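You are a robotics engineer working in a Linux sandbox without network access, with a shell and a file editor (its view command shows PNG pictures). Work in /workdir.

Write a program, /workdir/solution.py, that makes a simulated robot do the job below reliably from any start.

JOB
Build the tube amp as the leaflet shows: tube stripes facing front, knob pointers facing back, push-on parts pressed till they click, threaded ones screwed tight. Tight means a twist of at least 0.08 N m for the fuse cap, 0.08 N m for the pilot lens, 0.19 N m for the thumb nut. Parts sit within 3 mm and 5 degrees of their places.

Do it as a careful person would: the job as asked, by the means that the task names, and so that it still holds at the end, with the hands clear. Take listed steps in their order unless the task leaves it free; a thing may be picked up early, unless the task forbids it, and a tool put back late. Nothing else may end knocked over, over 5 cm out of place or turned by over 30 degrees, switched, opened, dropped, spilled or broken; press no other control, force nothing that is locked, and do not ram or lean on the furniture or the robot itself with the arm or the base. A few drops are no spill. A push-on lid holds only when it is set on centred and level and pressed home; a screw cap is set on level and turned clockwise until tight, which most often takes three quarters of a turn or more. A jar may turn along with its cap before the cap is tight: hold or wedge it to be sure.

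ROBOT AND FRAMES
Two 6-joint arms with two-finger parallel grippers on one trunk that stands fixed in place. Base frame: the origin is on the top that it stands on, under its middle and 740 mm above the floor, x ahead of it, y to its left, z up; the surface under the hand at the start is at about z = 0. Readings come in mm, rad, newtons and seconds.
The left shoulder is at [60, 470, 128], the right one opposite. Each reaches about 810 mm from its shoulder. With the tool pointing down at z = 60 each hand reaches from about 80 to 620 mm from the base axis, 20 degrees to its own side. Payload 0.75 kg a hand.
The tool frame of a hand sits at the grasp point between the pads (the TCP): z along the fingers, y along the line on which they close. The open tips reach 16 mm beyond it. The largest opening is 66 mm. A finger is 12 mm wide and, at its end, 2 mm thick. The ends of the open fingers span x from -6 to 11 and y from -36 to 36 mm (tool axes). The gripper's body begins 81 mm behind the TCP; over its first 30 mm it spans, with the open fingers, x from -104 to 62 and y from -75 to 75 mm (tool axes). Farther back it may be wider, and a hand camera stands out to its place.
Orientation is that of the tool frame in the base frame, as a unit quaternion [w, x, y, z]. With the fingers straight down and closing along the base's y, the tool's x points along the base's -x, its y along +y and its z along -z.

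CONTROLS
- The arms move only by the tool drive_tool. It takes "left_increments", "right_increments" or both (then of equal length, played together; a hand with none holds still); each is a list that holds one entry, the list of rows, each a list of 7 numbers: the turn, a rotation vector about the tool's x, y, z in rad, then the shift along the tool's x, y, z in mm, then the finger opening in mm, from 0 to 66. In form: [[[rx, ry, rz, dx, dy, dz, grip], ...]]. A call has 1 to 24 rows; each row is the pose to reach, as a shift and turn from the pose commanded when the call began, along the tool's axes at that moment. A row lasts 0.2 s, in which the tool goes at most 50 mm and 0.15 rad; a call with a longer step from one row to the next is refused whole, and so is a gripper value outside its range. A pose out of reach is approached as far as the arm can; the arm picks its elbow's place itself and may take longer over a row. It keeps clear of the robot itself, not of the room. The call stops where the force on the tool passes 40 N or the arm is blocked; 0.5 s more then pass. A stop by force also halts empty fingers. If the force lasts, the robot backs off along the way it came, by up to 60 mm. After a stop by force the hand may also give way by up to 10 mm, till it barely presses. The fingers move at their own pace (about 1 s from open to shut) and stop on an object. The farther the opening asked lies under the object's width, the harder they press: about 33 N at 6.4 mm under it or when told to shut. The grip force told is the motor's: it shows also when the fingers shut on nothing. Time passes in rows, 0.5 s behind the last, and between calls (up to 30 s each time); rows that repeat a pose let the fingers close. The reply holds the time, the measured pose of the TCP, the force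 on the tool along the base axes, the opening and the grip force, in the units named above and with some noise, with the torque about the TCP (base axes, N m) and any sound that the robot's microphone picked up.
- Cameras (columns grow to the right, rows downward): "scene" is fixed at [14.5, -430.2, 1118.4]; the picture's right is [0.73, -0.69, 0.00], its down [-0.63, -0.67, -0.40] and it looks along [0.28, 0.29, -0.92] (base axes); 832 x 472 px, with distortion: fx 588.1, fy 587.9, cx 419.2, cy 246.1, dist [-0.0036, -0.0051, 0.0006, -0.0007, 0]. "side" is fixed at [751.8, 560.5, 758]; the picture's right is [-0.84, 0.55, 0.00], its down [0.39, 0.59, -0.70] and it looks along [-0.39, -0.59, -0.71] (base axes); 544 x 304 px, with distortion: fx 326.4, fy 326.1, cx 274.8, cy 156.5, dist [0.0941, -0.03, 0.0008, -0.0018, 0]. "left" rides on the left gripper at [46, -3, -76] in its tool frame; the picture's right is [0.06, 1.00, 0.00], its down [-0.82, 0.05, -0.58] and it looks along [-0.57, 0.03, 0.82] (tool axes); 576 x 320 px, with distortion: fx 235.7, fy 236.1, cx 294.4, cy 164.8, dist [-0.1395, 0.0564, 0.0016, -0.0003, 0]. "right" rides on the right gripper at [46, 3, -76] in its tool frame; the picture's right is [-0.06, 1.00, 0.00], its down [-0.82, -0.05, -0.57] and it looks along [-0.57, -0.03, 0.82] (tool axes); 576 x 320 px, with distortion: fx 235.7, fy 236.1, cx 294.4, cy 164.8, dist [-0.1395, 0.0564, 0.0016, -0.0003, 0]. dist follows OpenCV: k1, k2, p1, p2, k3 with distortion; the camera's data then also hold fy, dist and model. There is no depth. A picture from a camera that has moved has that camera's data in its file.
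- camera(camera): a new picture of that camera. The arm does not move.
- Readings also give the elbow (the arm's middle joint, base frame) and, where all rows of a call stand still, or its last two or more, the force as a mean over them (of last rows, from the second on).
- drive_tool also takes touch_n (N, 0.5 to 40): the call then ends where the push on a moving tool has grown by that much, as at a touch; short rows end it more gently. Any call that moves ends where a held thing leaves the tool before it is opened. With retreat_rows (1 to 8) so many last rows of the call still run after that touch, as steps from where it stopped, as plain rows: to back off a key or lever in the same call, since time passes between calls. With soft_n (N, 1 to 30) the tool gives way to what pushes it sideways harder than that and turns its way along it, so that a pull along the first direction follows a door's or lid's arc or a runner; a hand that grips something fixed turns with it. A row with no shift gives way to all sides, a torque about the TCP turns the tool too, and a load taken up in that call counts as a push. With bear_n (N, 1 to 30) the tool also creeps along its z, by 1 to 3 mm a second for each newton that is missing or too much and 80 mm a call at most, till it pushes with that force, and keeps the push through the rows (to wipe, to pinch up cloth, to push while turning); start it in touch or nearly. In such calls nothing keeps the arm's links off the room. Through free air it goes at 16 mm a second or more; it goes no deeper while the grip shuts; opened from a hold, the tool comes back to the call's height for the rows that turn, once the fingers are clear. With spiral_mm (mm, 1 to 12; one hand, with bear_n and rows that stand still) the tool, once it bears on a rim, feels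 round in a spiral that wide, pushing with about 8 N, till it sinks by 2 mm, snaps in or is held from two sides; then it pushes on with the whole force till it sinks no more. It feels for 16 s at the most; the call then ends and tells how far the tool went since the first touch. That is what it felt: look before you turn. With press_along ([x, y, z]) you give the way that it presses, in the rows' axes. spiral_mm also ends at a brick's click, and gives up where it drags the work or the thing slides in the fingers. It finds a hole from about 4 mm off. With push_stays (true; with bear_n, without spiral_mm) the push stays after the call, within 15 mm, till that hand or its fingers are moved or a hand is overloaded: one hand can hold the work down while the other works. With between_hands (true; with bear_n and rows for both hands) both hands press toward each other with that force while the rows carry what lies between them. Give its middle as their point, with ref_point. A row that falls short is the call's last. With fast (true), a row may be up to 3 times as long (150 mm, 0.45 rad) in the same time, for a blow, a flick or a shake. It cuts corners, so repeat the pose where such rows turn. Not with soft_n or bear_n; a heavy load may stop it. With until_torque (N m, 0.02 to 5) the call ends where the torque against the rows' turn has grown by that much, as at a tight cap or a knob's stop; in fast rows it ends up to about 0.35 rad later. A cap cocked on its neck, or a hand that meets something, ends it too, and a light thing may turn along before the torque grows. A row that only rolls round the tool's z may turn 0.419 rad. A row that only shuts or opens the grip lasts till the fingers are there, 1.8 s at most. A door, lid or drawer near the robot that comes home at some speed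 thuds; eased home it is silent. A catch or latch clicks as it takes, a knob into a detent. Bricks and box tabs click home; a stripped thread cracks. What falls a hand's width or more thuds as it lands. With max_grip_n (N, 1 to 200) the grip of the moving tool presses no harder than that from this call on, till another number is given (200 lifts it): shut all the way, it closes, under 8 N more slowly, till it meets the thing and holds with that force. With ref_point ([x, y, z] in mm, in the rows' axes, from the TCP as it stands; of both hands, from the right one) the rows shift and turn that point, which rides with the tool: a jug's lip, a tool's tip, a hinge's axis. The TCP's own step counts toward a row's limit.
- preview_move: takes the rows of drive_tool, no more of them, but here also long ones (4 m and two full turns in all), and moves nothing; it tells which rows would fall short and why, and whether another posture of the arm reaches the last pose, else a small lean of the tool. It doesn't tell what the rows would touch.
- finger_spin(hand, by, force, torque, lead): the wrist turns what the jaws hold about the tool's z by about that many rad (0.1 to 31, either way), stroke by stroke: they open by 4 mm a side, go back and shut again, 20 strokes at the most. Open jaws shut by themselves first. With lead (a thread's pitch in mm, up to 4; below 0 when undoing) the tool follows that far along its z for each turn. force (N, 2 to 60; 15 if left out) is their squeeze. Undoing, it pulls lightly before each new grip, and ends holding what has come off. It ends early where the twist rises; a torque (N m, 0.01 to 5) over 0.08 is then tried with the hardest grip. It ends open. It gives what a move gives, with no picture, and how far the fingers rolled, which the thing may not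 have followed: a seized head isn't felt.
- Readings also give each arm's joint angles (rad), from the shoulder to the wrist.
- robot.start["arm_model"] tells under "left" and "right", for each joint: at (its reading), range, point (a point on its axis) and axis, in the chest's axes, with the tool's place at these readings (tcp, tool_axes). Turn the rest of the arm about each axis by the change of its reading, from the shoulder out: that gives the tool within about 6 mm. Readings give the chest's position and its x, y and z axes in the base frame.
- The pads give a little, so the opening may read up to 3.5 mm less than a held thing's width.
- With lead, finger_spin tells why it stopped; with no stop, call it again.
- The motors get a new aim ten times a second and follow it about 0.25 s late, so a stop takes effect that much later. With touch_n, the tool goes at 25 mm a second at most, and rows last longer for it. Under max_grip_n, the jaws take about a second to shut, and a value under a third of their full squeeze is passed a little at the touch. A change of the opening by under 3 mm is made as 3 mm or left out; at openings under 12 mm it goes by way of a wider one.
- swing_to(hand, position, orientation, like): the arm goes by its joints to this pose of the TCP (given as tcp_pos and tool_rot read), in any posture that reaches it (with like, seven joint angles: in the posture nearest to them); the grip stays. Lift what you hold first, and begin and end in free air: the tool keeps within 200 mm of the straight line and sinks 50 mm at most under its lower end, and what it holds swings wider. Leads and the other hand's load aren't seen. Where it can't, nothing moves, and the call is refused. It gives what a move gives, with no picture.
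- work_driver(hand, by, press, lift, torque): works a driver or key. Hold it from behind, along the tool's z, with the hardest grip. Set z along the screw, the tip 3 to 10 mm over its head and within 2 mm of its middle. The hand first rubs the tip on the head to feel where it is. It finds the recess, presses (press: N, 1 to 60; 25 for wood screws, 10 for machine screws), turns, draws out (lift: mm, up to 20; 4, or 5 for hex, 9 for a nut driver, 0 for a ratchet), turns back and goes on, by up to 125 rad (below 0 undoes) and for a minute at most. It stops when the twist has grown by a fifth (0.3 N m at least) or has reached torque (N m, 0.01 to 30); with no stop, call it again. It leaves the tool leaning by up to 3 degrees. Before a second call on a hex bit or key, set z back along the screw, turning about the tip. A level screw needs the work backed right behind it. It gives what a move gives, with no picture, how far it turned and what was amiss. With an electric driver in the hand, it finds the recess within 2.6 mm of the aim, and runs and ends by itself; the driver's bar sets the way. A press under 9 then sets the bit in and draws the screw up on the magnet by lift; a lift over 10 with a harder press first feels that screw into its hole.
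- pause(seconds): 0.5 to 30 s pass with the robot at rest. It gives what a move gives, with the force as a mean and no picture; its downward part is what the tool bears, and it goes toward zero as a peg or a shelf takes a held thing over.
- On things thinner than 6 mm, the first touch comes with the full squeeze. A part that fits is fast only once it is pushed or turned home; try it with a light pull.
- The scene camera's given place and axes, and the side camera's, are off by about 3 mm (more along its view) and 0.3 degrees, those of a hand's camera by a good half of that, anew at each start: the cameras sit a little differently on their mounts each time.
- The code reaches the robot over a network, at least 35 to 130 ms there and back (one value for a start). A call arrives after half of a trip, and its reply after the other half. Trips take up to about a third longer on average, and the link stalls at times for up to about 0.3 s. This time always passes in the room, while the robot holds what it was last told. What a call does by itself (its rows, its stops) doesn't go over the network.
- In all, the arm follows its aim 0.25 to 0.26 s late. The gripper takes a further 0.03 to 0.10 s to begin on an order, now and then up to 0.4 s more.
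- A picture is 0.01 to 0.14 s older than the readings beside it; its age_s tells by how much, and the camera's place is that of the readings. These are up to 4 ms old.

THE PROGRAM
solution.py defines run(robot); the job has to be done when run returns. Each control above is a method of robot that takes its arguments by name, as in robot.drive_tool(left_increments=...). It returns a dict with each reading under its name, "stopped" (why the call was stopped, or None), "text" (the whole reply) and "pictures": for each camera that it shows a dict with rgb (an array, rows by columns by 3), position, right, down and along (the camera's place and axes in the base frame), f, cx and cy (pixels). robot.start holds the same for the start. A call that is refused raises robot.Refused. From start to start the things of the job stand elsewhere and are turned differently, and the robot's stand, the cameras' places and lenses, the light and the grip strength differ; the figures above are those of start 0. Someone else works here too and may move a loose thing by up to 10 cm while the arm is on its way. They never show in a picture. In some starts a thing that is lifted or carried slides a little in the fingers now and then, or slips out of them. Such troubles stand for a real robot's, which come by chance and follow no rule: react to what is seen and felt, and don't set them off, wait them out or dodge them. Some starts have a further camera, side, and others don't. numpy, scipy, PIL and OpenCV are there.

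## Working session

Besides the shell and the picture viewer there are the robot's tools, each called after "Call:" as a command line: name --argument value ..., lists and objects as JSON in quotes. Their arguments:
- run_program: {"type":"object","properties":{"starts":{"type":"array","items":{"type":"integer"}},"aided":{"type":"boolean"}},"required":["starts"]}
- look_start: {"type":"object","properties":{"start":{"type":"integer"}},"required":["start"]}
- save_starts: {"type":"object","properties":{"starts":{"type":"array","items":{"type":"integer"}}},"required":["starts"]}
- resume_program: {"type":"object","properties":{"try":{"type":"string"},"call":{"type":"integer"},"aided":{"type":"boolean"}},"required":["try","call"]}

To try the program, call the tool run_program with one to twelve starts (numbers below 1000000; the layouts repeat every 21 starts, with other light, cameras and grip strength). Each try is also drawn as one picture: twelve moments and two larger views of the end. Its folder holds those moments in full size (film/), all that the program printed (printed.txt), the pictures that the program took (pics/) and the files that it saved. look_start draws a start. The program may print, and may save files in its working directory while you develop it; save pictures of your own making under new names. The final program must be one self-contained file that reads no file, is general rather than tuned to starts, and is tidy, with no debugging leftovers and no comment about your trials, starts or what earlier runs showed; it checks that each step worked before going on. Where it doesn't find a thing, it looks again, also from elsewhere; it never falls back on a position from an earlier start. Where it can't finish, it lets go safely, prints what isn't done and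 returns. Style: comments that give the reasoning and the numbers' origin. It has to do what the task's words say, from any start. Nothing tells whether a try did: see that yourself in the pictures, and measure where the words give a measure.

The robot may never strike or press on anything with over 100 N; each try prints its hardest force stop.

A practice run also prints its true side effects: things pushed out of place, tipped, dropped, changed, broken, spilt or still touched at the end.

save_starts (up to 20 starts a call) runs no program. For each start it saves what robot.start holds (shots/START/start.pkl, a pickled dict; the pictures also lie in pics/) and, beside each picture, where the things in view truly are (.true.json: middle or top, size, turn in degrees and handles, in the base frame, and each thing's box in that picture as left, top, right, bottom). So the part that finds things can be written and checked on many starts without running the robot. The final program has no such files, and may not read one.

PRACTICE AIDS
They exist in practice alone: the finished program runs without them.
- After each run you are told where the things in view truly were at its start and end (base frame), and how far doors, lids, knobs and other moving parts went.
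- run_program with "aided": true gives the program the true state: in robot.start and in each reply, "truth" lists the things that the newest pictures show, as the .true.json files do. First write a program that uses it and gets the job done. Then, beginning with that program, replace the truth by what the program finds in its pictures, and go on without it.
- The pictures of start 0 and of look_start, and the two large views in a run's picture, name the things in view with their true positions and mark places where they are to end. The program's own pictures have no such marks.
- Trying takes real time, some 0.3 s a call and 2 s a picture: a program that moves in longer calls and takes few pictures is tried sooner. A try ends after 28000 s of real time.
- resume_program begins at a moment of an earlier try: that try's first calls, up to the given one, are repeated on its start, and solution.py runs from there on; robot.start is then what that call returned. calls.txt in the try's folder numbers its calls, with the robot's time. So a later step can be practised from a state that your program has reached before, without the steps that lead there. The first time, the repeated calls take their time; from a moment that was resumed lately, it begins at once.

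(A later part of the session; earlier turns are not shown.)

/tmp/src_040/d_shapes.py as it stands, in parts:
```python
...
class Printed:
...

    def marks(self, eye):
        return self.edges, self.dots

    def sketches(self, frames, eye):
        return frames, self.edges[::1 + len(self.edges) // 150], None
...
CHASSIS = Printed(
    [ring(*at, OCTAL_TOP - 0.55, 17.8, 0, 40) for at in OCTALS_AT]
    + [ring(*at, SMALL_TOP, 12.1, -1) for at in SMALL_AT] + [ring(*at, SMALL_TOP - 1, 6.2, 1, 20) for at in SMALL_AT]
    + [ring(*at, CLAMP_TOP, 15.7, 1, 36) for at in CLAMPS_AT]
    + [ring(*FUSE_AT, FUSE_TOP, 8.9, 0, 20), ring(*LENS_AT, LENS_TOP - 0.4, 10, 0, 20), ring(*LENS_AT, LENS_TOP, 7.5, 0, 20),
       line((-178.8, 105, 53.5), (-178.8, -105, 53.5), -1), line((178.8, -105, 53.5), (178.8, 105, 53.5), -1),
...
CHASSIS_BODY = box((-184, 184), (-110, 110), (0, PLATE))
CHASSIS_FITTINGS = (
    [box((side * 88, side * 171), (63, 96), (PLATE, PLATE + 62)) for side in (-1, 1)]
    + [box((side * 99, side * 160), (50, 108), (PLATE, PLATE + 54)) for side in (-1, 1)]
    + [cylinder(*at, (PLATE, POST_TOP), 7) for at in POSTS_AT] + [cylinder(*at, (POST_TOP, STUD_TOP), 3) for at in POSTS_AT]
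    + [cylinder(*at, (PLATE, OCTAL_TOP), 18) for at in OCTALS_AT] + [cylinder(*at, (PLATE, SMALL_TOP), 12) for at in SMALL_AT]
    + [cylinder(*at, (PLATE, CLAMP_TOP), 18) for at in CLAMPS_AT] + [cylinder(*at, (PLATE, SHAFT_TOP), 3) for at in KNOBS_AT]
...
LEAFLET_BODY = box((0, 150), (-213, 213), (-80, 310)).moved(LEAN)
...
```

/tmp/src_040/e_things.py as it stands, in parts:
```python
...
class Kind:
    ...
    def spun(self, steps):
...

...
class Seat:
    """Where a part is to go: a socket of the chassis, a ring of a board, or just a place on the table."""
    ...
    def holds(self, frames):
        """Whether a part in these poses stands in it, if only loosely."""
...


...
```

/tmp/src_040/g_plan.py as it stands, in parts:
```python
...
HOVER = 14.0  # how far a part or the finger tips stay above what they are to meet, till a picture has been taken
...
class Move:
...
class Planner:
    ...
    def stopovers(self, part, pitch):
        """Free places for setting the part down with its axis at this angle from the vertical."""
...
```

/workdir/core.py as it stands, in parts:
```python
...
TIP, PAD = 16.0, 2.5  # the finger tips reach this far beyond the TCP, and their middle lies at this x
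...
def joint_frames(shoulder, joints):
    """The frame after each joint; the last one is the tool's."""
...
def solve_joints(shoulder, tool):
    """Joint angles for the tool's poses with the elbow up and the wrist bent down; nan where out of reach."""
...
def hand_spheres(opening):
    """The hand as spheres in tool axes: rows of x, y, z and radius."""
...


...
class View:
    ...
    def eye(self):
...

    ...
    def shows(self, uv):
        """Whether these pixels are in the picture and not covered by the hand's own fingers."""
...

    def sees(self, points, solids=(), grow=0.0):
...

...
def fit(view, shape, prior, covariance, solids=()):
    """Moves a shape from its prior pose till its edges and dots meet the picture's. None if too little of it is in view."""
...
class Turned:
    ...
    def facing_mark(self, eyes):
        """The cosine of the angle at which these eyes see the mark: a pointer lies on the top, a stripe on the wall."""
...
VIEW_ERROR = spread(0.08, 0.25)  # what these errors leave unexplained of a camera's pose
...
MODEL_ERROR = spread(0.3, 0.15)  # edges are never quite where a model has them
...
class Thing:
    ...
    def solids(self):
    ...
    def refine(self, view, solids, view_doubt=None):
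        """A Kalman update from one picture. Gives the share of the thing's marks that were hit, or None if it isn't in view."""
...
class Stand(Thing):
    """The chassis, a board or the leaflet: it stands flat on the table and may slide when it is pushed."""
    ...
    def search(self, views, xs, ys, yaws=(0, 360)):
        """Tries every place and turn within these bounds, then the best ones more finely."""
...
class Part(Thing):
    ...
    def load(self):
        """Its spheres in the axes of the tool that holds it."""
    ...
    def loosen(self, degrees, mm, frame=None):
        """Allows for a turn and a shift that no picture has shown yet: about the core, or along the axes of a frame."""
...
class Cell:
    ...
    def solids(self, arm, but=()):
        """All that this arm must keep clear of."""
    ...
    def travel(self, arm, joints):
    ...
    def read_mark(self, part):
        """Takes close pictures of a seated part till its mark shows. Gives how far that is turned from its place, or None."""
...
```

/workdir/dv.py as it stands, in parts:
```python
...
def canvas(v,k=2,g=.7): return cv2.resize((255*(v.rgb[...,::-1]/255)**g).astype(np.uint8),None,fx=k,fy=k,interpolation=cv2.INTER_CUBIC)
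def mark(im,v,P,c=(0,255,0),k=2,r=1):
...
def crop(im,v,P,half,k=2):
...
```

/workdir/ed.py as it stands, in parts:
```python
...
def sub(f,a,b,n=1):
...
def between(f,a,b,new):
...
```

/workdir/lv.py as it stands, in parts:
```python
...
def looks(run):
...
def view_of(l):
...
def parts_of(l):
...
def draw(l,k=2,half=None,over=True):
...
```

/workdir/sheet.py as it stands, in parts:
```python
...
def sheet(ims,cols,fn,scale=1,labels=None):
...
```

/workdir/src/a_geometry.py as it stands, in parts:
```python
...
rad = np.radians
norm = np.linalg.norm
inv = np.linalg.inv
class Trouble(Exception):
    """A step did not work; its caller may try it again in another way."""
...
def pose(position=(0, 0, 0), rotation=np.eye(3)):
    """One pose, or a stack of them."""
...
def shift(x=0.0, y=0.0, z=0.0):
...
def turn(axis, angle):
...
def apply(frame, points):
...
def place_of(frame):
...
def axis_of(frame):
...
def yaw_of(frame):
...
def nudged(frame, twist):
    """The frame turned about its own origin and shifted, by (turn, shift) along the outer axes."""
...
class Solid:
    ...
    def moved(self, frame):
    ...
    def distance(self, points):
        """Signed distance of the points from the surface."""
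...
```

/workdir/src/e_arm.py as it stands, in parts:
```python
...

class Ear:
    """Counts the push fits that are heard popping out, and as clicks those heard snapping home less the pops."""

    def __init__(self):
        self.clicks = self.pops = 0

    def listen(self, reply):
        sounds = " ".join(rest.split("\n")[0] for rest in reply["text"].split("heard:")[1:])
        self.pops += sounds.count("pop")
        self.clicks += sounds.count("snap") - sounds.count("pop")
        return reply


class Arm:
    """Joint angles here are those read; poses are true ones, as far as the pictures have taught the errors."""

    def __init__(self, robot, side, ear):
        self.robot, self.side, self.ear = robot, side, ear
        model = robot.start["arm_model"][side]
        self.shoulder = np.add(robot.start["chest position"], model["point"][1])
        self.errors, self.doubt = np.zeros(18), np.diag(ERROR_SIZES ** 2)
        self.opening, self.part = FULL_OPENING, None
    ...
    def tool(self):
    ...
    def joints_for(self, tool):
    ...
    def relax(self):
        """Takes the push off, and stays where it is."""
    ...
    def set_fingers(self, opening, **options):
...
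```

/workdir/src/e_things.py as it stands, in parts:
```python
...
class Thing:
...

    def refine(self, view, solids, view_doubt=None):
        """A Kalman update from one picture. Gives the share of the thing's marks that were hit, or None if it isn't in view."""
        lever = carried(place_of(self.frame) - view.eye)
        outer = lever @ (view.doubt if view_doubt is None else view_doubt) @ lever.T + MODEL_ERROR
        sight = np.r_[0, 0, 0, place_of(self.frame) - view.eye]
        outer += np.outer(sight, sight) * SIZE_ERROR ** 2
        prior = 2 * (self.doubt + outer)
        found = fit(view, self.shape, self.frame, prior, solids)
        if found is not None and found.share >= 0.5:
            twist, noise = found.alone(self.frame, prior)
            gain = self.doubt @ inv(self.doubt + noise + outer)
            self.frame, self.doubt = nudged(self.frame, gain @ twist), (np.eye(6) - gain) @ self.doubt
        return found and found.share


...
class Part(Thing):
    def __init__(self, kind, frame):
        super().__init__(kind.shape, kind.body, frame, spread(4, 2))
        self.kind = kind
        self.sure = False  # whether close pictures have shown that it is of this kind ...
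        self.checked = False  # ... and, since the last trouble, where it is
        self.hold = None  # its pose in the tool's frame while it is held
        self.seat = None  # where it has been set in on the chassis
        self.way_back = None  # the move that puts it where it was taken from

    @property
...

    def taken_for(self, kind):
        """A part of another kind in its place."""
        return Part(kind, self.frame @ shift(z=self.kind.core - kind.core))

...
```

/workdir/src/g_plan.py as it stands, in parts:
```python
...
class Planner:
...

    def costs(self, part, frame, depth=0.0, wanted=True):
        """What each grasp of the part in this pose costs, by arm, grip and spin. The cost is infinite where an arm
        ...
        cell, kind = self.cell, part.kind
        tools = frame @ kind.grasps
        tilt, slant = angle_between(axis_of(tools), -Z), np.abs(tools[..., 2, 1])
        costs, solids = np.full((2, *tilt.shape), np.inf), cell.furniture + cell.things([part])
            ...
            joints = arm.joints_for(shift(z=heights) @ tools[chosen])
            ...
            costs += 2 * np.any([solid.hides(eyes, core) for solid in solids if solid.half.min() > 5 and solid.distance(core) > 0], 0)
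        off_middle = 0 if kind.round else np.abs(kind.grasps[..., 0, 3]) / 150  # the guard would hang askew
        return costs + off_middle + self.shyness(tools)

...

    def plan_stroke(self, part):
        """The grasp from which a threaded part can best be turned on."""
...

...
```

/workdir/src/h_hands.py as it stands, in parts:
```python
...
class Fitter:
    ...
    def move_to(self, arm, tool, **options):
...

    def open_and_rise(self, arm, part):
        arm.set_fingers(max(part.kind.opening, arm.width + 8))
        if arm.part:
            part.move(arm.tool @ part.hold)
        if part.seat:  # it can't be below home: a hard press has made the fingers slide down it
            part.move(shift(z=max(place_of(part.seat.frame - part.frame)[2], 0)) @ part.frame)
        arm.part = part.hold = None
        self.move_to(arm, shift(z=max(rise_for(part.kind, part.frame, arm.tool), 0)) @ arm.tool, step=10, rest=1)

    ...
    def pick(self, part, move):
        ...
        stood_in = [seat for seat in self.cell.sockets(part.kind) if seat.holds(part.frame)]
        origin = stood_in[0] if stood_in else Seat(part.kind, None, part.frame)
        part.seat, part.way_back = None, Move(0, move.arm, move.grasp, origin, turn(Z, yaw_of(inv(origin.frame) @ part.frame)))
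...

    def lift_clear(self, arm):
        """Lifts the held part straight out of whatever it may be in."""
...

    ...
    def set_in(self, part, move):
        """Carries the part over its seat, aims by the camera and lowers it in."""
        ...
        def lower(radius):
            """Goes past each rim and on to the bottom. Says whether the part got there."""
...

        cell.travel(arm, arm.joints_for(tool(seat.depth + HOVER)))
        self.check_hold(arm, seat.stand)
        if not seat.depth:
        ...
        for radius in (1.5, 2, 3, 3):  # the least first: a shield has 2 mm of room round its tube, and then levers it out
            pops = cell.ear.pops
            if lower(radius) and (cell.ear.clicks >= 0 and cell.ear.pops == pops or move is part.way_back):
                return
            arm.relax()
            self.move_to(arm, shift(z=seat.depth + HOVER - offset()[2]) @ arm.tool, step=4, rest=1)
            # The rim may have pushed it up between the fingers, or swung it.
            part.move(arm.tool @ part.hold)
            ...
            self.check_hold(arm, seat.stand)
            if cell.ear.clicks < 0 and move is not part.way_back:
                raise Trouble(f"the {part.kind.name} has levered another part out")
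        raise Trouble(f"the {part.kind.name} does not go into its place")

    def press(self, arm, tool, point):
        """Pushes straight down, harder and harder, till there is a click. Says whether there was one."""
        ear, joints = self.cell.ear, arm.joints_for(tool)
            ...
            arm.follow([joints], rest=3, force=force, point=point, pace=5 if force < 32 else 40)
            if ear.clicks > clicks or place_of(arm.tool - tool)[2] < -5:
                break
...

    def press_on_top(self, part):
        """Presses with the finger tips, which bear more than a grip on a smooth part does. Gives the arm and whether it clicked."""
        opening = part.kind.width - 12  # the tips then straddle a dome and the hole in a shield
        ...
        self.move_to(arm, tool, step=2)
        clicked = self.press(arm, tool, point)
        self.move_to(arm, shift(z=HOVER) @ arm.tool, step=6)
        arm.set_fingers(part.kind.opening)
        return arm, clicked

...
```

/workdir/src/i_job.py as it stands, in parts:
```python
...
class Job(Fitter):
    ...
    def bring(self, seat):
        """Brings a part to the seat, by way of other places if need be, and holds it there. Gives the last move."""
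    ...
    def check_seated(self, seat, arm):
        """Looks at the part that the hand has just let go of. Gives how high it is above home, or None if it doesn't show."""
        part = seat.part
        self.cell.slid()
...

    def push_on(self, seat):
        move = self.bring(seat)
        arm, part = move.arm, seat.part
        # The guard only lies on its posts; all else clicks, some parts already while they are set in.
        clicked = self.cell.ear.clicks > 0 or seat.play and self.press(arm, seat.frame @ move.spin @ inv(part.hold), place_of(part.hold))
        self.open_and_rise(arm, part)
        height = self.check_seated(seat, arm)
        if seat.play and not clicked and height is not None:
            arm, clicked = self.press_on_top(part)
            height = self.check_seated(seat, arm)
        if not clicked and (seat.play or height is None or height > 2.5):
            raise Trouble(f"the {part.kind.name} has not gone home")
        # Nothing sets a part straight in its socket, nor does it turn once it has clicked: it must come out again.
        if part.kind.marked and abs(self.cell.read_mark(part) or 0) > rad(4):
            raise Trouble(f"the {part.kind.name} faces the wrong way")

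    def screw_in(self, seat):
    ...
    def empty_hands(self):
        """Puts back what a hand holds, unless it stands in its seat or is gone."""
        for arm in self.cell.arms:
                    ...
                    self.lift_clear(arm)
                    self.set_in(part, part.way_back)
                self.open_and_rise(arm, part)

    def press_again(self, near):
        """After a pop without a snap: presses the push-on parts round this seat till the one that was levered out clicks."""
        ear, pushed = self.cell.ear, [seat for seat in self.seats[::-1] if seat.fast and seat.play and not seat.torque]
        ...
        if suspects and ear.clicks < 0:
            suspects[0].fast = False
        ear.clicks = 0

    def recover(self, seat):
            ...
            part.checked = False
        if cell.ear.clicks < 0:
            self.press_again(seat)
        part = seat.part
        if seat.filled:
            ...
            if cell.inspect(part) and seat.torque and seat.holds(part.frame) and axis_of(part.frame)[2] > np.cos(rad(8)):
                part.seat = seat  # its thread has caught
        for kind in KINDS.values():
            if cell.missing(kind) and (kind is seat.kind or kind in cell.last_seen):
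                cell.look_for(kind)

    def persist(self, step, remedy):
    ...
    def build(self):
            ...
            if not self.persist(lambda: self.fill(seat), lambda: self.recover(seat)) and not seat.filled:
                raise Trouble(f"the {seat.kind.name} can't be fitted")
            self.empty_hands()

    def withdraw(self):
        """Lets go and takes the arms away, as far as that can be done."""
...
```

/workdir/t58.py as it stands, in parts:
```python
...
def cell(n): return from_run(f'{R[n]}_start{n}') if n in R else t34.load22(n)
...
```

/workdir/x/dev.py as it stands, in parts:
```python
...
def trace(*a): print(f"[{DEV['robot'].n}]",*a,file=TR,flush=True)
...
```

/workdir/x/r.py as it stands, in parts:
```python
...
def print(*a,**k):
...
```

View /workdir/v/a.png

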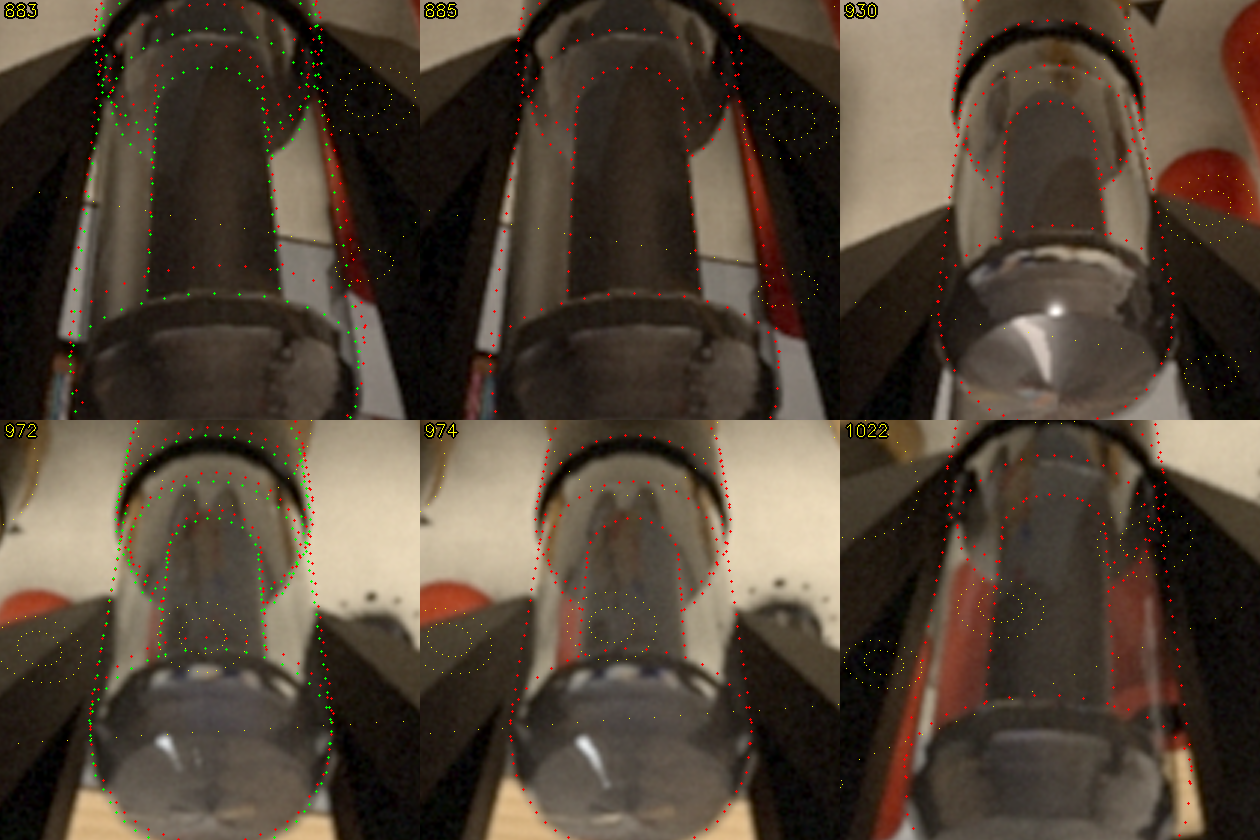

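```bash
cd /workdir && cat > t103.py <<'E'
import glob,re,numpy as np,collections
rows=collections.defaultdict(list)
for f in sorted(glob.glob('runs/03[6-9]*/trace.txt')+glob.glob('runs/04[03-9]*/trace.txt')):
    kind=None;ins=None
    for l in open(f):
        m=re.search(r'SEAT \d+ (.*)',l)
        if m: kind=m.group(1).strip()
        m=re.search(r'INSPECT (\w+ ?\w*)@.* yaw (-?\d+)',l)
        if m and m.group(1)==kind: ins=int(m.group(2))
        m=re.search(r'READ_MARK (-?[\d.]+) .* yaw (-?\d+)',l)
        if m: rows[kind!='knob',f[5:8]>'043'].append((float(m.group(1)),int(m.group(2)),ins if ins is not None else 0,f[5:17]))
for k,r in rows.items():
    a=np.array([x[:3] for x in r],float);t=a[:,0]+a[:,1]
    print('tube' if k[0] else 'knob','new' if k[1] else 'old',len(a),'read err sd %.2f max %.0f'%(a[:,1].std(),abs(a[:,1]).max()),'true sd %.2f'%t.std(),'inspect sd %.2f'%a[:,2].std(),'hist |read|',np.histogram(abs(a[:,0]),[0,1,2,3,3.5,4,6,99])[0], 'accepted true>4:',[(x[3],x[0],x[1]) for x,tt in zip(r,t) if abs(x[0])<=4 and abs(tt)>4])
E
python3 t103.py; cat src/b_body.py | sed -n 55,91p
```

```text
tube old 97 read err sd 0.76 max 3 true sd 3.20 inspect sd 0.95 hist |read| [49 21 15  1  1  6  4] accepted true>4: [('043_start209', -3.3, -2)]
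knob old 95 read err sd 0.70 max 2 true sd 1.57 inspect sd 0.88 hist |read| [66 19  7  1  0  1  1] accepted true>4: []
    The wrist also keeps 50 mm off the waist's axis, over which the arm would whirl round."""
    out = UPPER_ARM * np.sin(joints[..., 1] + CRANK) + FOREARM * np.sin(joints[..., 1] + joints[..., 2])
    return np.nan_to_num(np.minimum(np.minimum(joints - JOINT_LOW, JOINT_HIGH - joints).min(-1), (out - 50) / 200), nan=-1.0)


def finger_spheres():
    """One finger, filled with spheres: rows of x, y from the inner face, z and radius."""
    rows = []
    for z in (15, 12, 8, 3, -3, -11, -21, -33, -47, -64):
        x0, x1, inner, outer = (np.interp(z, FINGER[::-1, 0], FINGER[::-1, i]) for i in range(1, 5))
        radius = (outer - inner) / 2
        count = int(np.clip(np.ceil((x1 - x0) / (2 * radius)), 3, 4))
        rows += [(x, inner + radius, z, radius) for x in np.linspace(x0 + radius, x1 - radius, count)]
    return np.array(rows)


FINGER_SPHERES = finger_spheres()
# Rail, hand camera, camera bracket opposite it and wrist, within the task's bounds of the gripper's body.
BODY_SPHERES = np.array([(x, y, -95, 19) for x in (-22, 11) for y in np.linspace(-60, 60, 7)]
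                        + [(32, 0, -86, 12), (49, 0, -85, 15), (-50, 0, -116, 18), (-66, 0, -116, 20)]
                        + [(x, y, z, 17) for x, z in ((-88, -102), (-80, -124)) for y in (-9, 9)]
                        + [(0, 0, z, 37) for z in (-125, -150, -175, -200)], float)


def hand_spheres(opening):
    """The hand as spheres in tool axes: rows of x, y, z and radius."""
    finger = FINGER_SPHERES + [0, opening / 2, 0, 0]
    return np.vstack([finger, finger * [1, -1, 1, 1], BODY_SPHERES])


def arm_spheres(shoulder, joints):
    """Centres and radii of spheres that cover the forearm and the upper arm."""
    frames = joint_frames(shoulder, joints)
    root, elbow, wrist = (place_of(frames[i])[..., None, :] for i in (1, 2, 4))
    along = np.linspace(0, 1, 8)[:, None]
    return np.concatenate([root + along * (elbow - root), elbow + along * (wrist - elbow)], -2), np.full(16, 42.0)
```

```bash
cd /workdir && cat > t104.py <<'E'
from lv import *
np.set_printoptions(precision=1,suppress=True,linewidth=220)
run='043_start196';L=looks(run);d=pickle.load(open(f'runs/{run}/log.pkl','rb'));M={m['n']:m for m in d['mot']}
for c,n in((947,949),(974,976),(878,880)):
    l=L[c];h='left';r=M[n]['r'];e=l['arms'][0]['errors'];sh=np.add(d['start']['chest position'],d['start']['arm_model'][h]['point'][1]);w,*x=r[h+'_tool_rot']
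    q=solve_joints(sh,pose(r[h+'_tcp_pos'],Rotation.from_quat([*x,w]).as_matrix()));T=pose(sh)@nudged(np.eye(4),e[6:12])@pose(-sh)@joint_frames(sh,q+e[:6])[-1]
    hs=hand_spheres(38.5);C=apply(T,hs[:,:3]);print(n,place_of(T),axis_of(T),'torque',r['left_wrist_torque'],r['left_ft_force'])
    for p in parts_of(l):
        if norm(p.core-place_of(T))<160:
            g=np.min([s.distance(C) for s in p.solids()],0)-hs[:,3];i=g.argmin();print('  ',p.kind.name,p.core,axis_of(p.frame),'gap %.1f'%g[i],hs[i])
sheet([draw(L[c],2) for c in (947,974)],1,'v/a.png',1,['947','974'])
E
python3 t104.py
```

```text
949 [400.9 147.9  50.3] [-0.4  0.3 -0.9] torque [-2.95, -2.25, 0.1] [-8.0, 13.4, 19.2]
   shield [391.5 230.2  21.9] [ 0.4 -0.9 -0. ] gap 27.4 [ 7.2 20.5 15.   1.2]
   shield [381.  165.6  23.7] [ 0.7 -0.7 -0. ] gap 7.6 [ -3.1 -20.5  15.    1.2]
   shield [459.2   6.8  78.9] [ 0. -0.  1.] gap 22.9 [ -88.   -9. -102.   17.]
   capacitor [451.2 171.3  22.7] [ 0.9 -0.4 -0. ] gap 11.0 [ 0.3 20.5 15.   1.2]
   capacitor [435.9 214.9  46.5] [0.  0.1 1. ] gap 27.1 [ 12.9  32.  -33.    8.8]
   power tube [308.7 187.1  67.1] [0. 0. 1.] gap 64.3 [  7.2 -20.5  15.    1.2]
   power tube [309.9 249.9  68.3] [ 0. -0.  1.] gap 107.0 [ 7.2 20.5 15.   1.2]
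   small tube [411.6   6.  104.5] [0. 0. 1.] gap 27.5 [-22. -60. -95.  19.]
   small tube [365.7   7.6 104.5] [0. 0. 1.] gap 39.6 [-22. -60. -95.  19.]
   knob [320.1  21.2  70. ] [0. 0. 1.] gap 78.1 [-22. -60. -95.  19.]
976 [400.3 147.4  52.5] [-0.4  0.3 -0.9] torque [-0.25, -0.11, -0.02] [-5.5, 6.3, -2.4]
   shield [391.5 230.2  21.9] [ 0.4 -0.9 -0. ] gap 28.1 [ 7.2 20.5 15.   1.2]
   shield [380.7 165.6  23.2] [ 0.7 -0.7 -0. ] gap 8.4 [-3.1 20.5 15.   1.2]
   shield [459.2   6.8  78.9] [ 0. -0.  1.] gap 23.3 [ -88.   -9. -102.   17.]
   capacitor [451.1 171.8  22.6] [ 0.9 -0.4 -0. ] gap 13.0 [-3.1 20.5 15.   1.2]
   capacitor [435.9 214.9  46.5] [0.  0.1 1. ] gap 27.5 [ 12.9  32.  -33.    8.8]
   power tube [308.7 187.1  67.1] [0. 0. 1.] gap 64.0 [  7.2 -20.5  15.    1.2]
   power tube [309.9 249.9  68.3] [ 0. -0.  1.] gap 106.6 [ 7.2 20.5 15.   1.2]
   small tube [411.7   6.  104.5] [0. 0. 1.] gap 27.7 [-22. -60. -95.  19.]
   small tube [365.7   7.6 104.5] [0. 0. 1.] gap 40.8 [-22. -60. -95.  19.]
   knob [320.1  21.1  70. ] [0. 0. 1.] gap 80.4 [-22. -60. -95.  19.]
880 [393.3 155.   30. ] [-0.4  0.3 -0.9] torque [0.19, 0.08, 0.04] [2.0, -3.1, 3.4]
   shield [391.5 230.2  21.9] [ 0.4 -0.9 -0. ] gap 16.6 [ 7.2 20.5 15.   1.2]
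   shield [382.  165.9  22.8] [ 0.7 -0.7 -0. ] gap 4.4 [ 7.2 20.5 15.   1.2]
   capacitor [451.  171.5  22.6] [ 0.9 -0.4 -0. ] gap 1.5 [ 0.2 23.1  3.   3. ]
   capacitor [435.9 214.9  46.5] [0.  0.1 1. ] gap 19.8 [ 18.3  34.4 -47.    9.9]
   power tube [308.7 187.1  67.1] [0. 0. 1.] gap 54.4 [  7.2 -20.5  15.    1.2]
   power tube [309.9 249.9  68.3] [ 0. -0.  1.] gap 96.7 [ 7.2 20.5 15.   1.2]
   knob [320.1  21.   70. ] [0. 0. 1.] gap 66.8 [-22. -60. -95.  19.]
```

```bash
cd /workdir && cat > t104.py <<'E'
from lv import *
np.set_printoptions(precision=1,suppress=True,linewidth=220)
run='043_start196';L=looks(run);d=pickle.load(open(f'runs/{run}/log.pkl','rb'));M={m['n']:m for m in d['mot']}
for c,n in((947,949),(974,976),(878,880)):
    l=L[c];h='left';r=M[n]['r'];e=l['arms'][0]['errors'];sh=np.add(d['start']['chest position'],d['start']['arm_model'][h]['point'][1]);w,*x=r[h+'_tool_rot']
    q=solve_joints(sh,pose(r[h+'_tcp_pos'],Rotation.from_quat([*x,w]).as_matrix()));T=pose(sh)@nudged(np.eye(4),e[6:12])@pose(-sh)@joint_frames(sh,q+e[:6])[-1]
    hs=hand_spheres(38.5);C=apply(T,hs[:,:3]);print(n,place_of(T),axis_of(T),'torque',r['left_wrist_torque'],r['left_ft_force'])
    S=[(p.kind.name,s) for p in parts_of(l) for s in p.solids()]+[('ch',s) for s in Stand(CHASSIS,[CHASSIS_BODY,*CHASSIS_FITTINGS],l['stands'][0][0]).solids()]+[('leaf',LEAFLET_BODY.moved(l['stands'][3][0]))]
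    for name,s in S:
        g=s.distance(C)-hs[:,3];i=g.argmin()
        if g[i]<25 and hs[i,2]<-60: print('  ',name,place_of(s.frame),s.half,'gap %.1f'%g[i],hs[i],'in tool',apply(inv(T),[place_of(s.frame)+s.half[2]*Z])[0])
E
python3 t104.py; sed -n 106,131p src/d_shapes.py
```

```text
949 [400.9 147.9  50.3] [-0.4  0.3 -0.9] torque [-2.95, -2.25, 0.1] [-8.0, 13.4, 19.2]
   shield [459.2   6.8  78.9] [14.8 14.8 31. ] gap 22.9 [ -88.   -9. -102.   17.] in tool [ -95.3  -62.  -118.1]
   fuse cap [509.3  24.6  68.3] [ 3.   3.  10.7] gap 22.3 [ -88.   -9. -102.   17.] in tool [-129.8  -13.1 -103.8]
   fuse cap [509.3  24.6  85.8] [12.1 12.1  6.8] gap 9.1 [ -88.   -9. -102.   17.] in tool [-123.1  -13.6 -115.8]
   ch [351.6 -52.   28. ] [184. 110.  28.] gap 24.4 [ -88.   -9. -102.   17.] in tool [ -92.1 -177.3  -50. ]
   ch [509.3  24.6  67.5] [ 9.   9.  11.5] gap 17.1 [ -88.   -9. -102.   17.] in tool [-129.8  -13.1 -103.8]
976 [400.3 147.4  52.5] [-0.4  0.3 -0.9] torque [-0.25, -0.11, -0.02] [-5.5, 6.3, -2.4]
   shield [459.2   6.8  78.9] [14.8 14.8 31. ] gap 23.3 [ -88.   -9. -102.   17.] in tool [ -94.8  -62.9 -116.7]
   fuse cap [509.4  24.6  68.3] [ 3.   3.  10.7] gap 21.9 [ -88.   -9. -102.   17.] in tool [-129.3  -13.5 -103.9]
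   fuse cap [509.4  24.6  85.8] [12.1 12.1  6.8] gap 8.6 [ -88.   -9. -102.   17.] in tool [-122.5  -14.3 -115.7]
   ch [351.6 -52.   28. ] [184. 110.  28.] gap 24.7 [ -88.   -9. -102.   17.] in tool [ -93.4 -176.9  -46.4]
   ch [509.4  24.6  67.5] [ 9.   9.  11.5] gap 16.8 [ -88.   -9. -102.   17.] in tool [-129.3  -13.5 -103.9]
880 [393.3 155.   30. ] [-0.4  0.3 -0.9] torque [0.19, 0.08, 0.04] [2.0, -3.1, 3.4]
   fuse cap [509.4  24.5  85.8] [12.1 12.1  6.8] gap 14.8 [ -80.   -9. -124.   17.] in tool [-119.7  -16.3 -140.8]
   ch [351.6 -52.1  28. ] [184. 110.  28.] gap 3.4 [ -88.   -9. -102.   17.] in tool [ -86.3 -179.6  -75. ]
   ch [509.4  24.5  67.5] [ 9.   9.  11.5] gap 21.4 [ -88.   -9. -102.   17.] in tool [-126.6  -16.  -129. ]
CLAMPS_AT = [(x, 74.0) for x in (-29.0, 29.0)]
OCTALS_AT = [(x, 0.0) for x in (-58.0, 0.0, 58.0)]
POSTS_AT = [(x, 0.0) for x in (-104.0, 104.0)]
FUSE_TOP, LENS_TOP, SHAFT_TOP, SMALL_TOP, CLAMP_TOP, OCTAL_TOP = 79.0, 66.0, 70.0, 64.5, 68.0, 71.0
POST_TOP, STUD_TOP = 160.0, 180.0

CHASSIS = Printed(
    [ring(*at, OCTAL_TOP - 0.55, 17.8, 0, 40) for at in OCTALS_AT]
    + [ring(*at, SMALL_TOP, 12.1, -1) for at in SMALL_AT] + [ring(*at, SMALL_TOP - 1, 6.2, 1, 20) for at in SMALL_AT]
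    + [ring(*at, CLAMP_TOP, 15.7, 1, 36) for at in CLAMPS_AT]
    + [ring(*FUSE_AT, FUSE_TOP, 8.9, 0, 20), ring(*LENS_AT, LENS_TOP - 0.4, 10, 0, 20), ring(*LENS_AT, LENS_TOP, 7.5, 0, 20),
       line((-178.8, 105, 53.5), (-178.8, -105, 53.5), -1), line((178.8, -105, 53.5), (178.8, 105, 53.5), -1),
       line((170, 110.1, 52), (-170, 110.1, 52), -1, 40), line((-170, -110.1, 52), (170, -110.1, 52), -1, 40)],
    # Printed dots round the knob shafts, and the octal sockets' pin holes but for the two beside the keyway.
    [(x + 16.2 * np.sin(a), y + 16.2 * np.cos(a), PLATE) for x, y in KNOBS_AT for a in rad(np.arange(-135, 136, 27))]
    + [(x + 8.9 * np.cos(a), y + 8.9 * np.sin(a), OCTAL_TOP) for x, y in OCTALS_AT for a in rad(np.arange(-22.5, 203, 45))])
CHASSIS_BODY = box((-184, 184), (-110, 110), (0, PLATE))
CHASSIS_FITTINGS = (
    [box((side * 88, side * 171), (63, 96), (PLATE, PLATE + 62)) for side in (-1, 1)]
    + [box((side * 99, side * 160), (50, 108), (PLATE, PLATE + 54)) for side in (-1, 1)]
    + [cylinder(*at, (PLATE, POST_TOP), 7) for at in POSTS_AT] + [cylinder(*at, (POST_TOP, STUD_TOP), 3) for at in POSTS_AT]
    + [cylinder(*at, (PLATE, OCTAL_TOP), 18) for at in OCTALS_AT] + [cylinder(*at, (PLATE, SMALL_TOP), 12) for at in SMALL_AT]
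    + [cylinder(*at, (PLATE, CLAMP_TOP), 18) for at in CLAMPS_AT] + [cylinder(*at, (PLATE, SHAFT_TOP), 3) for at in KNOBS_AT]
    + [cylinder(*FUSE_AT, (PLATE, FUSE_TOP), 9), cylinder(*LENS_AT, (PLATE, LENS_TOP), 10)])

# Two boards hold the parts: one has rings for the tubes, the other rings for fuse and lens and rests for the guard.
```

```bash
cd /workdir && cat > t105.py <<'E'
from lv import *
np.set_printoptions(precision=2,suppress=True,linewidth=220)
L=looks('043_start209');ims=[]
for c in (883,885,928,930,972,974,1022,1066,1100):
    l=L[c];v=view_of(l);P=parts_of(l);q=[p for p in P if p.hold is not None][0]
    eye=apply(inv(q.frame),[v.eye])[0];o=[s for r in P if r is not q for s in r.solids()]
    q.loosen((0,0,2.5),0,q.frame);q.loosen((0.2,0.7,0.2),(0.4,0.2,0.4),l['tool']@shift(PAD,0,8));f=q.frame;D=q.doubt
    found=fit(v,q.shape,f,2*(D+MODEL_ERROR),o);a=axis_of(f)
    print(c,'facing %.2f'%q.kind.shape.facing_mark(eye),'seen',v.sees(apply(f,q.kind.shape.mark[:,:3]),o).mean(),'fit spin %.1f'%np.degrees(yaw_of(inv(f)@found.frame)),'info sd %.1f'%np.degrees(1/np.sqrt(a@found.information[:3,:3]@a)),'prior sd %.1f'%np.degrees(np.sqrt(a@D[:3,:3]@a)),end=' ')
    q.refine(v,o,VIEW_ERROR);print('refined %.1f'%np.degrees(yaw_of(inv(f)@q.frame)))
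    im=canvas(v,3);mark(im,v,apply(f,q.kind.shape.mark[:,:3]),(0,255,0),3,r=1);ims.append(crop(im,v,apply(f,[24*Z])[0],50,3))
sheet(ims,5,'v/a.png',1,[str(c) for c in (883,885,928,930,972,974,1022,1066,1100)])
E
python3 t105.py
```

```text
883 facing -0.32 seen 0.75 fit spin -1.5 info sd 1.7 prior sd 2.6 refined 0.5
885 facing -0.32 seen 0.6 fit spin 3.0 info sd 1.9 prior sd 3.6 refined -3.5
928 facing -0.27 seen 1.0 fit spin -2.4 info sd 1.8 prior sd 2.6 refined 1.7
930 facing -0.26 seen 1.0 fit spin 3.2 info sd 1.6 prior sd 3.4 refined 2.6
972 facing -0.57 seen 1.0 fit spin -3.3 info sd 1.9 prior sd 2.6 refined -0.1
974 facing -0.58 seen 1.0 fit spin -6.1 info sd 1.4 prior sd 3.6 refined 3.8
1022 facing -0.57 seen 1.0 fit spin 5.6 info sd 1.1 prior sd 3.3 refined 6.0
1066 facing -0.32 seen 1.0 fit spin -2.1 info sd 3.1 prior sd 3.6 refined 1.6
1100 facing -0.35 seen 1.0 fit spin 0.8 info sd 4.1 prior sd 3.6 refined -2.4
```

View /workdir/v/a.png

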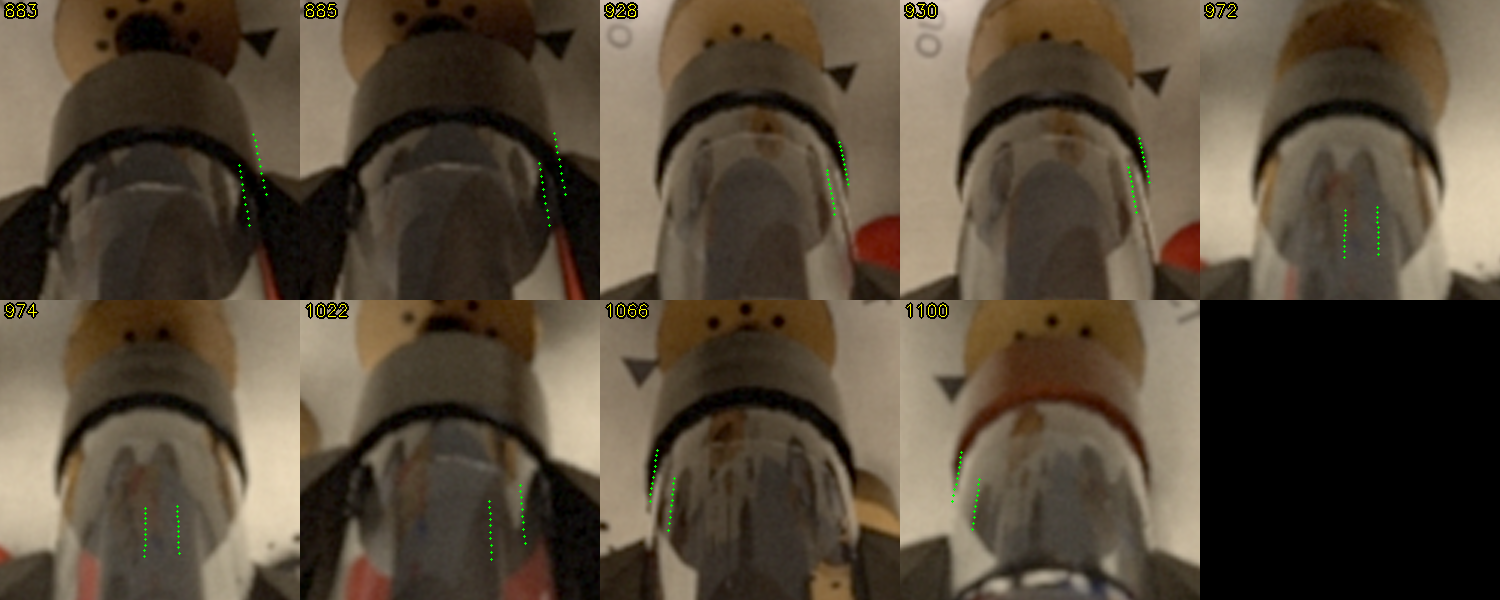

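```bash
cd /workdir && cat > /tmp/e.py <<'E'
import sys;sys.path.insert(0,'/workdir')
from ed import *
# ear without the pop count
between('src/e_arm.py','class Ear:','class Arm:','''class Ear:
    """Counts the push fits that are heard snapping home, less those that are heard popping out."""

    def __init__(self):
        self.clicks = 0

    def listen(self, reply):
        for sounds in reply["text"].split("heard:")[1:]:
            self.clicks += sounds.split("\\n")[0].count("snap") - sounds.split("\\n")[0].count("pop")
        return reply


''')
sub('src/b_body.py','for x, z in ((-88, -102), (-80, -124)) for y','for x, z in ((-88, -102), (-97, -114), (-80, -124)) for y')
sub('src/b_body.py',"# Rail, hand camera, camera bracket opposite it and wrist, within the task's bounds of the gripper's body.",
    "# Rail, hand camera, camera bracket opposite it and wrist. For their first 30 mm the task gives the bounds.")
sub('src/e_things.py','''        self.way_back = None  # the move that puts it where it was taken from
''','''        self.origin = None  # the seat or place that it was last taken from
''')
sub('src/e_things.py','''    def taken_for(self, kind):''','''    def refine(self, view, solids, view_doubt=None):
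        """Only the mark tells how a round part is turned about its axis; without it the fit drifts round by degrees."""
        before, share = self.frame, super().refine(view, solids, view_doubt)
        if isinstance(self.shape, Marked) and not self.shape.shows(apply(inv(before), [view.eye])[0]):
            self.frame = self.frame @ turn(Z, -yaw_of(inv(before) @ self.frame))
        return share

    def taken_for(self, kind):''')
sub('src/d_shapes.py','''    def marks(self, eye):
        edges, dots = self.shape.marks(eye)
        return np.vstack([edges] + [self.shape.mark] * int(self.shape.facing_mark(eye) > 0.3)), dots
''','''    def shows(self, eye):
        return bool(self.shape.facing_mark(eye) > 0.3)

    def marks(self, eye):
        edges, dots = self.shape.marks(eye)
        return np.vstack([edges] + [self.shape.mark] * self.shows(eye)), dots
''')
# planner
sub('src/g_plan.py','def costs(self, part, frame, depth=0.0, wanted=True):','def costs(self, part, frame, depth=0.0, wanted=True, grasps=None):')
sub('src/g_plan.py','''        tools = frame @ kind.grasps
''','''        grasps = kind.grasps if grasps is None else grasps
        tools = frame @ grasps
''')
sub('src/g_plan.py','np.abs(kind.grasps[..., 0, 3]) / 150','np.abs(grasps[..., 0, 3]) / 150')
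sub('src/g_plan.py','''    def plan_stroke(self, part):''','''    def plan_aside(self, arm):
        """The move that sets the held part down as it is now held: best where it came from, unless that is a seat of the chassis."""
        part, moves = arm.part, []
        spins = part.kind.spun(np.arange(part.kind.spins))
        stops = [(50 * (part.origin in self.cell.seats), part.origin)]
        stops += [(1 + pitch, stop) for pitch in (0, np.pi / 2) for stop in self.stopovers(part, pitch)]
        for handicap, stop in stops:
            costs = self.costs(part, stop.frame, stop.depth, grasps=spins[None] @ inv(part.hold))[self.cell.arms.index(arm), 0]
            moves.append(Move(handicap + costs.min(), arm, inv(part.hold), stop, spins[costs.argmin()]))
        return min(moves, key=lambda move: move.cost)

    def plan_stroke(self, part):''')
# hands
between('src/h_hands.py','    def open_and_rise(','        arm.part = part.hold = None','''    def open_and_rise(self, arm, part):
        if arm.part:
            part.move(arm.tool @ part.hold)
        if part.seat:  # it can't be below home: a hard press has made the fingers slide down it
            part.move(shift(z=max(place_of(part.seat.frame - part.frame)[2], 0)) @ part.frame)
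        arm.set_fingers(max(part.kind.opening, arm.width + 8))
''')
between('src/h_hands.py','        origin = stood_in[0]','    def lift_clear','''        part.seat, part.origin = None, stood_in[0] if stood_in else Seat(part.kind, None, part.frame)
        self.move_to(move.arm, shift(z=max(part.origin.depth, 6) + HOVER) @ move.arm.tool, step=6)

''')
sub('src/h_hands.py','''        cell.travel(arm, arm.joints_for(tool(seat.depth + HOVER)))
''','''        def levered():
            return cell.ear.clicks < 0 and seat in cell.seats

        cell.travel(arm, arm.joints_for(tool(seat.depth + HOVER)))
''')
between('src/h_hands.py','''            pops = cell.ear.pops''','''            arm.relax()''','''            if levered():
                raise Trouble(f"the {part.kind.name} has levered another part out")
            if lower(radius) and not levered():
                return
''')
sub('src/h_hands.py','''            if cell.ear.clicks < 0 and move is not part.way_back:
                raise Trouble(f"the {part.kind.name} has levered another part out")
''','')
sub('src/h_hands.py','till there is a click. Says whether there was one."""','till something is heard to snap or to pop."""')
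sub('src/h_hands.py','if ear.clicks > clicks or place_of','if ear.clicks != clicks or place_of')
sub('src/h_hands.py','''        arm.relax()
        return ear.clicks > clicks
''','''        arm.relax()
''')
sub('src/h_hands.py',' Gives the arm and whether it clicked.',' Gives the arm.')
sub('src/h_hands.py','        clicked = self.press(arm, tool, point)','        self.press(arm, tool, point)')
sub('src/h_hands.py','        return arm, clicked','        return arm')
between('src/i_job.py','    def push_on(','        # Nothing sets a part straight','''    def push_on(self, seat):
        move, ear = self.bring(seat), self.cell.ear
        arm, part = move.arm, seat.part
        # The guard only lies on its posts; all else clicks, some parts already while they are set in.
        if seat.play and not ear.clicks:
            self.press(arm, seat.frame @ move.spin @ inv(part.hold), place_of(part.hold))
        if ear.clicks < 0:
            part.seat = None
            raise Trouble(f"the {part.kind.name} has levered another part out")
        self.open_and_rise(arm, part)
        height = self.check_seated(seat, arm)
        if seat.play and not ear.clicks and height is not None:
            height = self.check_seated(seat, self.press_on_top(part))
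        if ear.clicks < 1 and (seat.play or height is None or height > 2.5):
            raise Trouble(f"the {part.kind.name} has not gone home")
''')
sub('src/i_job.py','''        if part.kind.marked and abs(self.cell.read_mark(part) or 0) > rad(4):''','''        if part.kind.marked and abs(self.cell.read_mark(part) or 0) > rad(3.2):  # of the 5 allowed; the reading may be off by 1.8''')
sub('src/i_job.py','"""Puts back what a hand holds,','"""Sets down what a hand holds,')
sub('src/i_job.py','self.set_in(part, part.way_back)','self.set_in(part, self.planner.plan_aside(arm))')
sub('src/i_job.py','''        if cell.ear.clicks < 0:
            self.press_again(seat)
        part = seat.part''','''        part = seat.part''')
sub('src/i_job.py','''                part.seat = seat  # its thread has caught
''','''                part.seat = seat  # its thread has caught
        # What stands loose in the seat may cover the part that has popped out. The next try takes it away.
        if not any(part.kind is seat.kind and not part.seat and seat.holds(part.frame) for part in cell.parts):
            self.press_again(seat)
''')
sub('src/i_job.py','''        """After a pop without a snap: presses the push-on parts round this seat till the one that was levered out clicks."""''',
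 '''        """A pop without a snap means that a push-on part near this seat is loose. Presses the nearest ones till one clicks."""''')
sub('src/i_job.py','''            suspects[0].fast = False
        ear.clicks = 0
''','''            suspects[0].fast = False
        ear.clicks = max(ear.clicks, 0)
''')
sub('src/i_job.py','''                raise Trouble(f"the {seat.kind.name} can't be fitted")
            self.empty_hands()
''','''                raise Trouble(f"the {seat.kind.name} can't be fitted")
            self.empty_hands()
            self.press_again(seat)
''')
E
python3 /tmp/e.py && grep -n "way_back\|pops" src/*.py x/*.py fake.py; sed -n 95,165p src/h_hands.py
```

```text
        """Lifts the held part straight out of whatever it may be in."""
        part, heights = arm.part, np.arange(0, 80, 4)
        centres = apply(shift(z=heights) @ part.frame, part.kind.spheres[:, :3])
        height = heights[np.minimum(clearance([TABLE] + self.cell.things([part]), centres, part.kind.spheres[:, 3]), HOVER / 2).argmax()]
        if height:
            self.move_to(arm, shift(z=height) @ arm.tool, step=6)

    def push_free(self, part):
        """Slides a part that lies too close to other things to be taken."""
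        arm, tool, push = self.planner.plan_push(part)
        self.cell.park(self.cell.other(arm))
        arm.opening = 0.0
        self.cell.travel(arm, arm.joints_for(shift(z=60) @ tool))
        self.move_to(arm, tool, step=8, rest=1)
        arm.settle(tool, across=2, upright=2)
        self.move_to(arm, pose(push) @ tool, step=3, rest=1)
        part.move(pose(push - PUSH_GAP * unit(push)) @ part.frame)
        self.move_to(arm, pose(push - 5 * unit(push)) @ tool, step=3)
        self.move_to(arm, shift(z=60) @ arm.tool, rest=1)
        arm.set_fingers(part.kind.opening)  # shut, they would hide the part from the camera

    def set_in(self, part, move):
        """Carries the part over its seat, aims by the camera and lowers it in."""
        cell, arm, seat = self.cell, move.arm, move.seat

        def tool(height):
            """The tool's pose for the part to be this high above home."""
            return shift(z=height) @ seat.frame @ move.spin @ inv(part.hold)

        def offset():
            return place_of(arm.tool @ part.hold - seat.frame)

        def creep(rim, level):
            """Comes down in short steps, each aimed anew, for a long one ends up to 3 mm aside if the rim holds the part
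            back. Ends below the level, or where the part lags by more than a sticking joint would make it."""
            lag = 0
            for _ in range(12):
                before = offset()[2]
                step = np.clip((before - rim) / 2.5, 2, 6)
                self.move_to(arm, tool(before - step), step=2, rest=1)
                lag = max(lag + offset()[2] - (before - step), 0) * (offset()[2] < rim + 2.5)
                if offset()[2] < level or lag > 2.5 or arm.bearing > SOLID:
                    return

        def sink(level, radius):
            """Feels round for the hole if the part is above the level, unless the hand has strayed so far that aiming
            anew is better. Says whether it got below."""
            if offset()[2] > level and norm(offset()[:2]) < radius + 0.8:
                arm.feel_for_hole(radius)
            return offset()[2] < level and norm(offset()[:2]) < 5  # farther off, it has only slipped down beside the hole

        def lower(radius):
            """Goes past each rim and on to the bottom. Says whether the part got there."""
            for rim in seat.rims:
                self.move_to(arm, tool(rim + 8), step=3, rest=1)
                self.check_hold(arm, seat.stand)
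                inside = max(rim - 3.5, seat.play + 1.5)  # the chamfers let it sink by up to 2.6 mm beside the hole
                creep(rim, inside)
                if not sink(inside, radius):
                    return False
            if offset()[2] > seat.play + 1:
                self.move_to(arm, tool(seat.play), step=3, rest=1)
            arm.follow([arm.joints_for(tool(min(offset()[2], seat.play) - 1))], rest=2, force=6, point=place_of(part.hold), pace=5)
            return sink(min(inside, seat.play + 3), radius + 1)

        def levered():
            return cell.ear.clicks < 0 and seat in cell.seats

        cell.travel(arm, arm.joints_for(tool(seat.depth + HOVER)))
        self.check_hold(arm, seat.stand)
        if not seat.depth:
```

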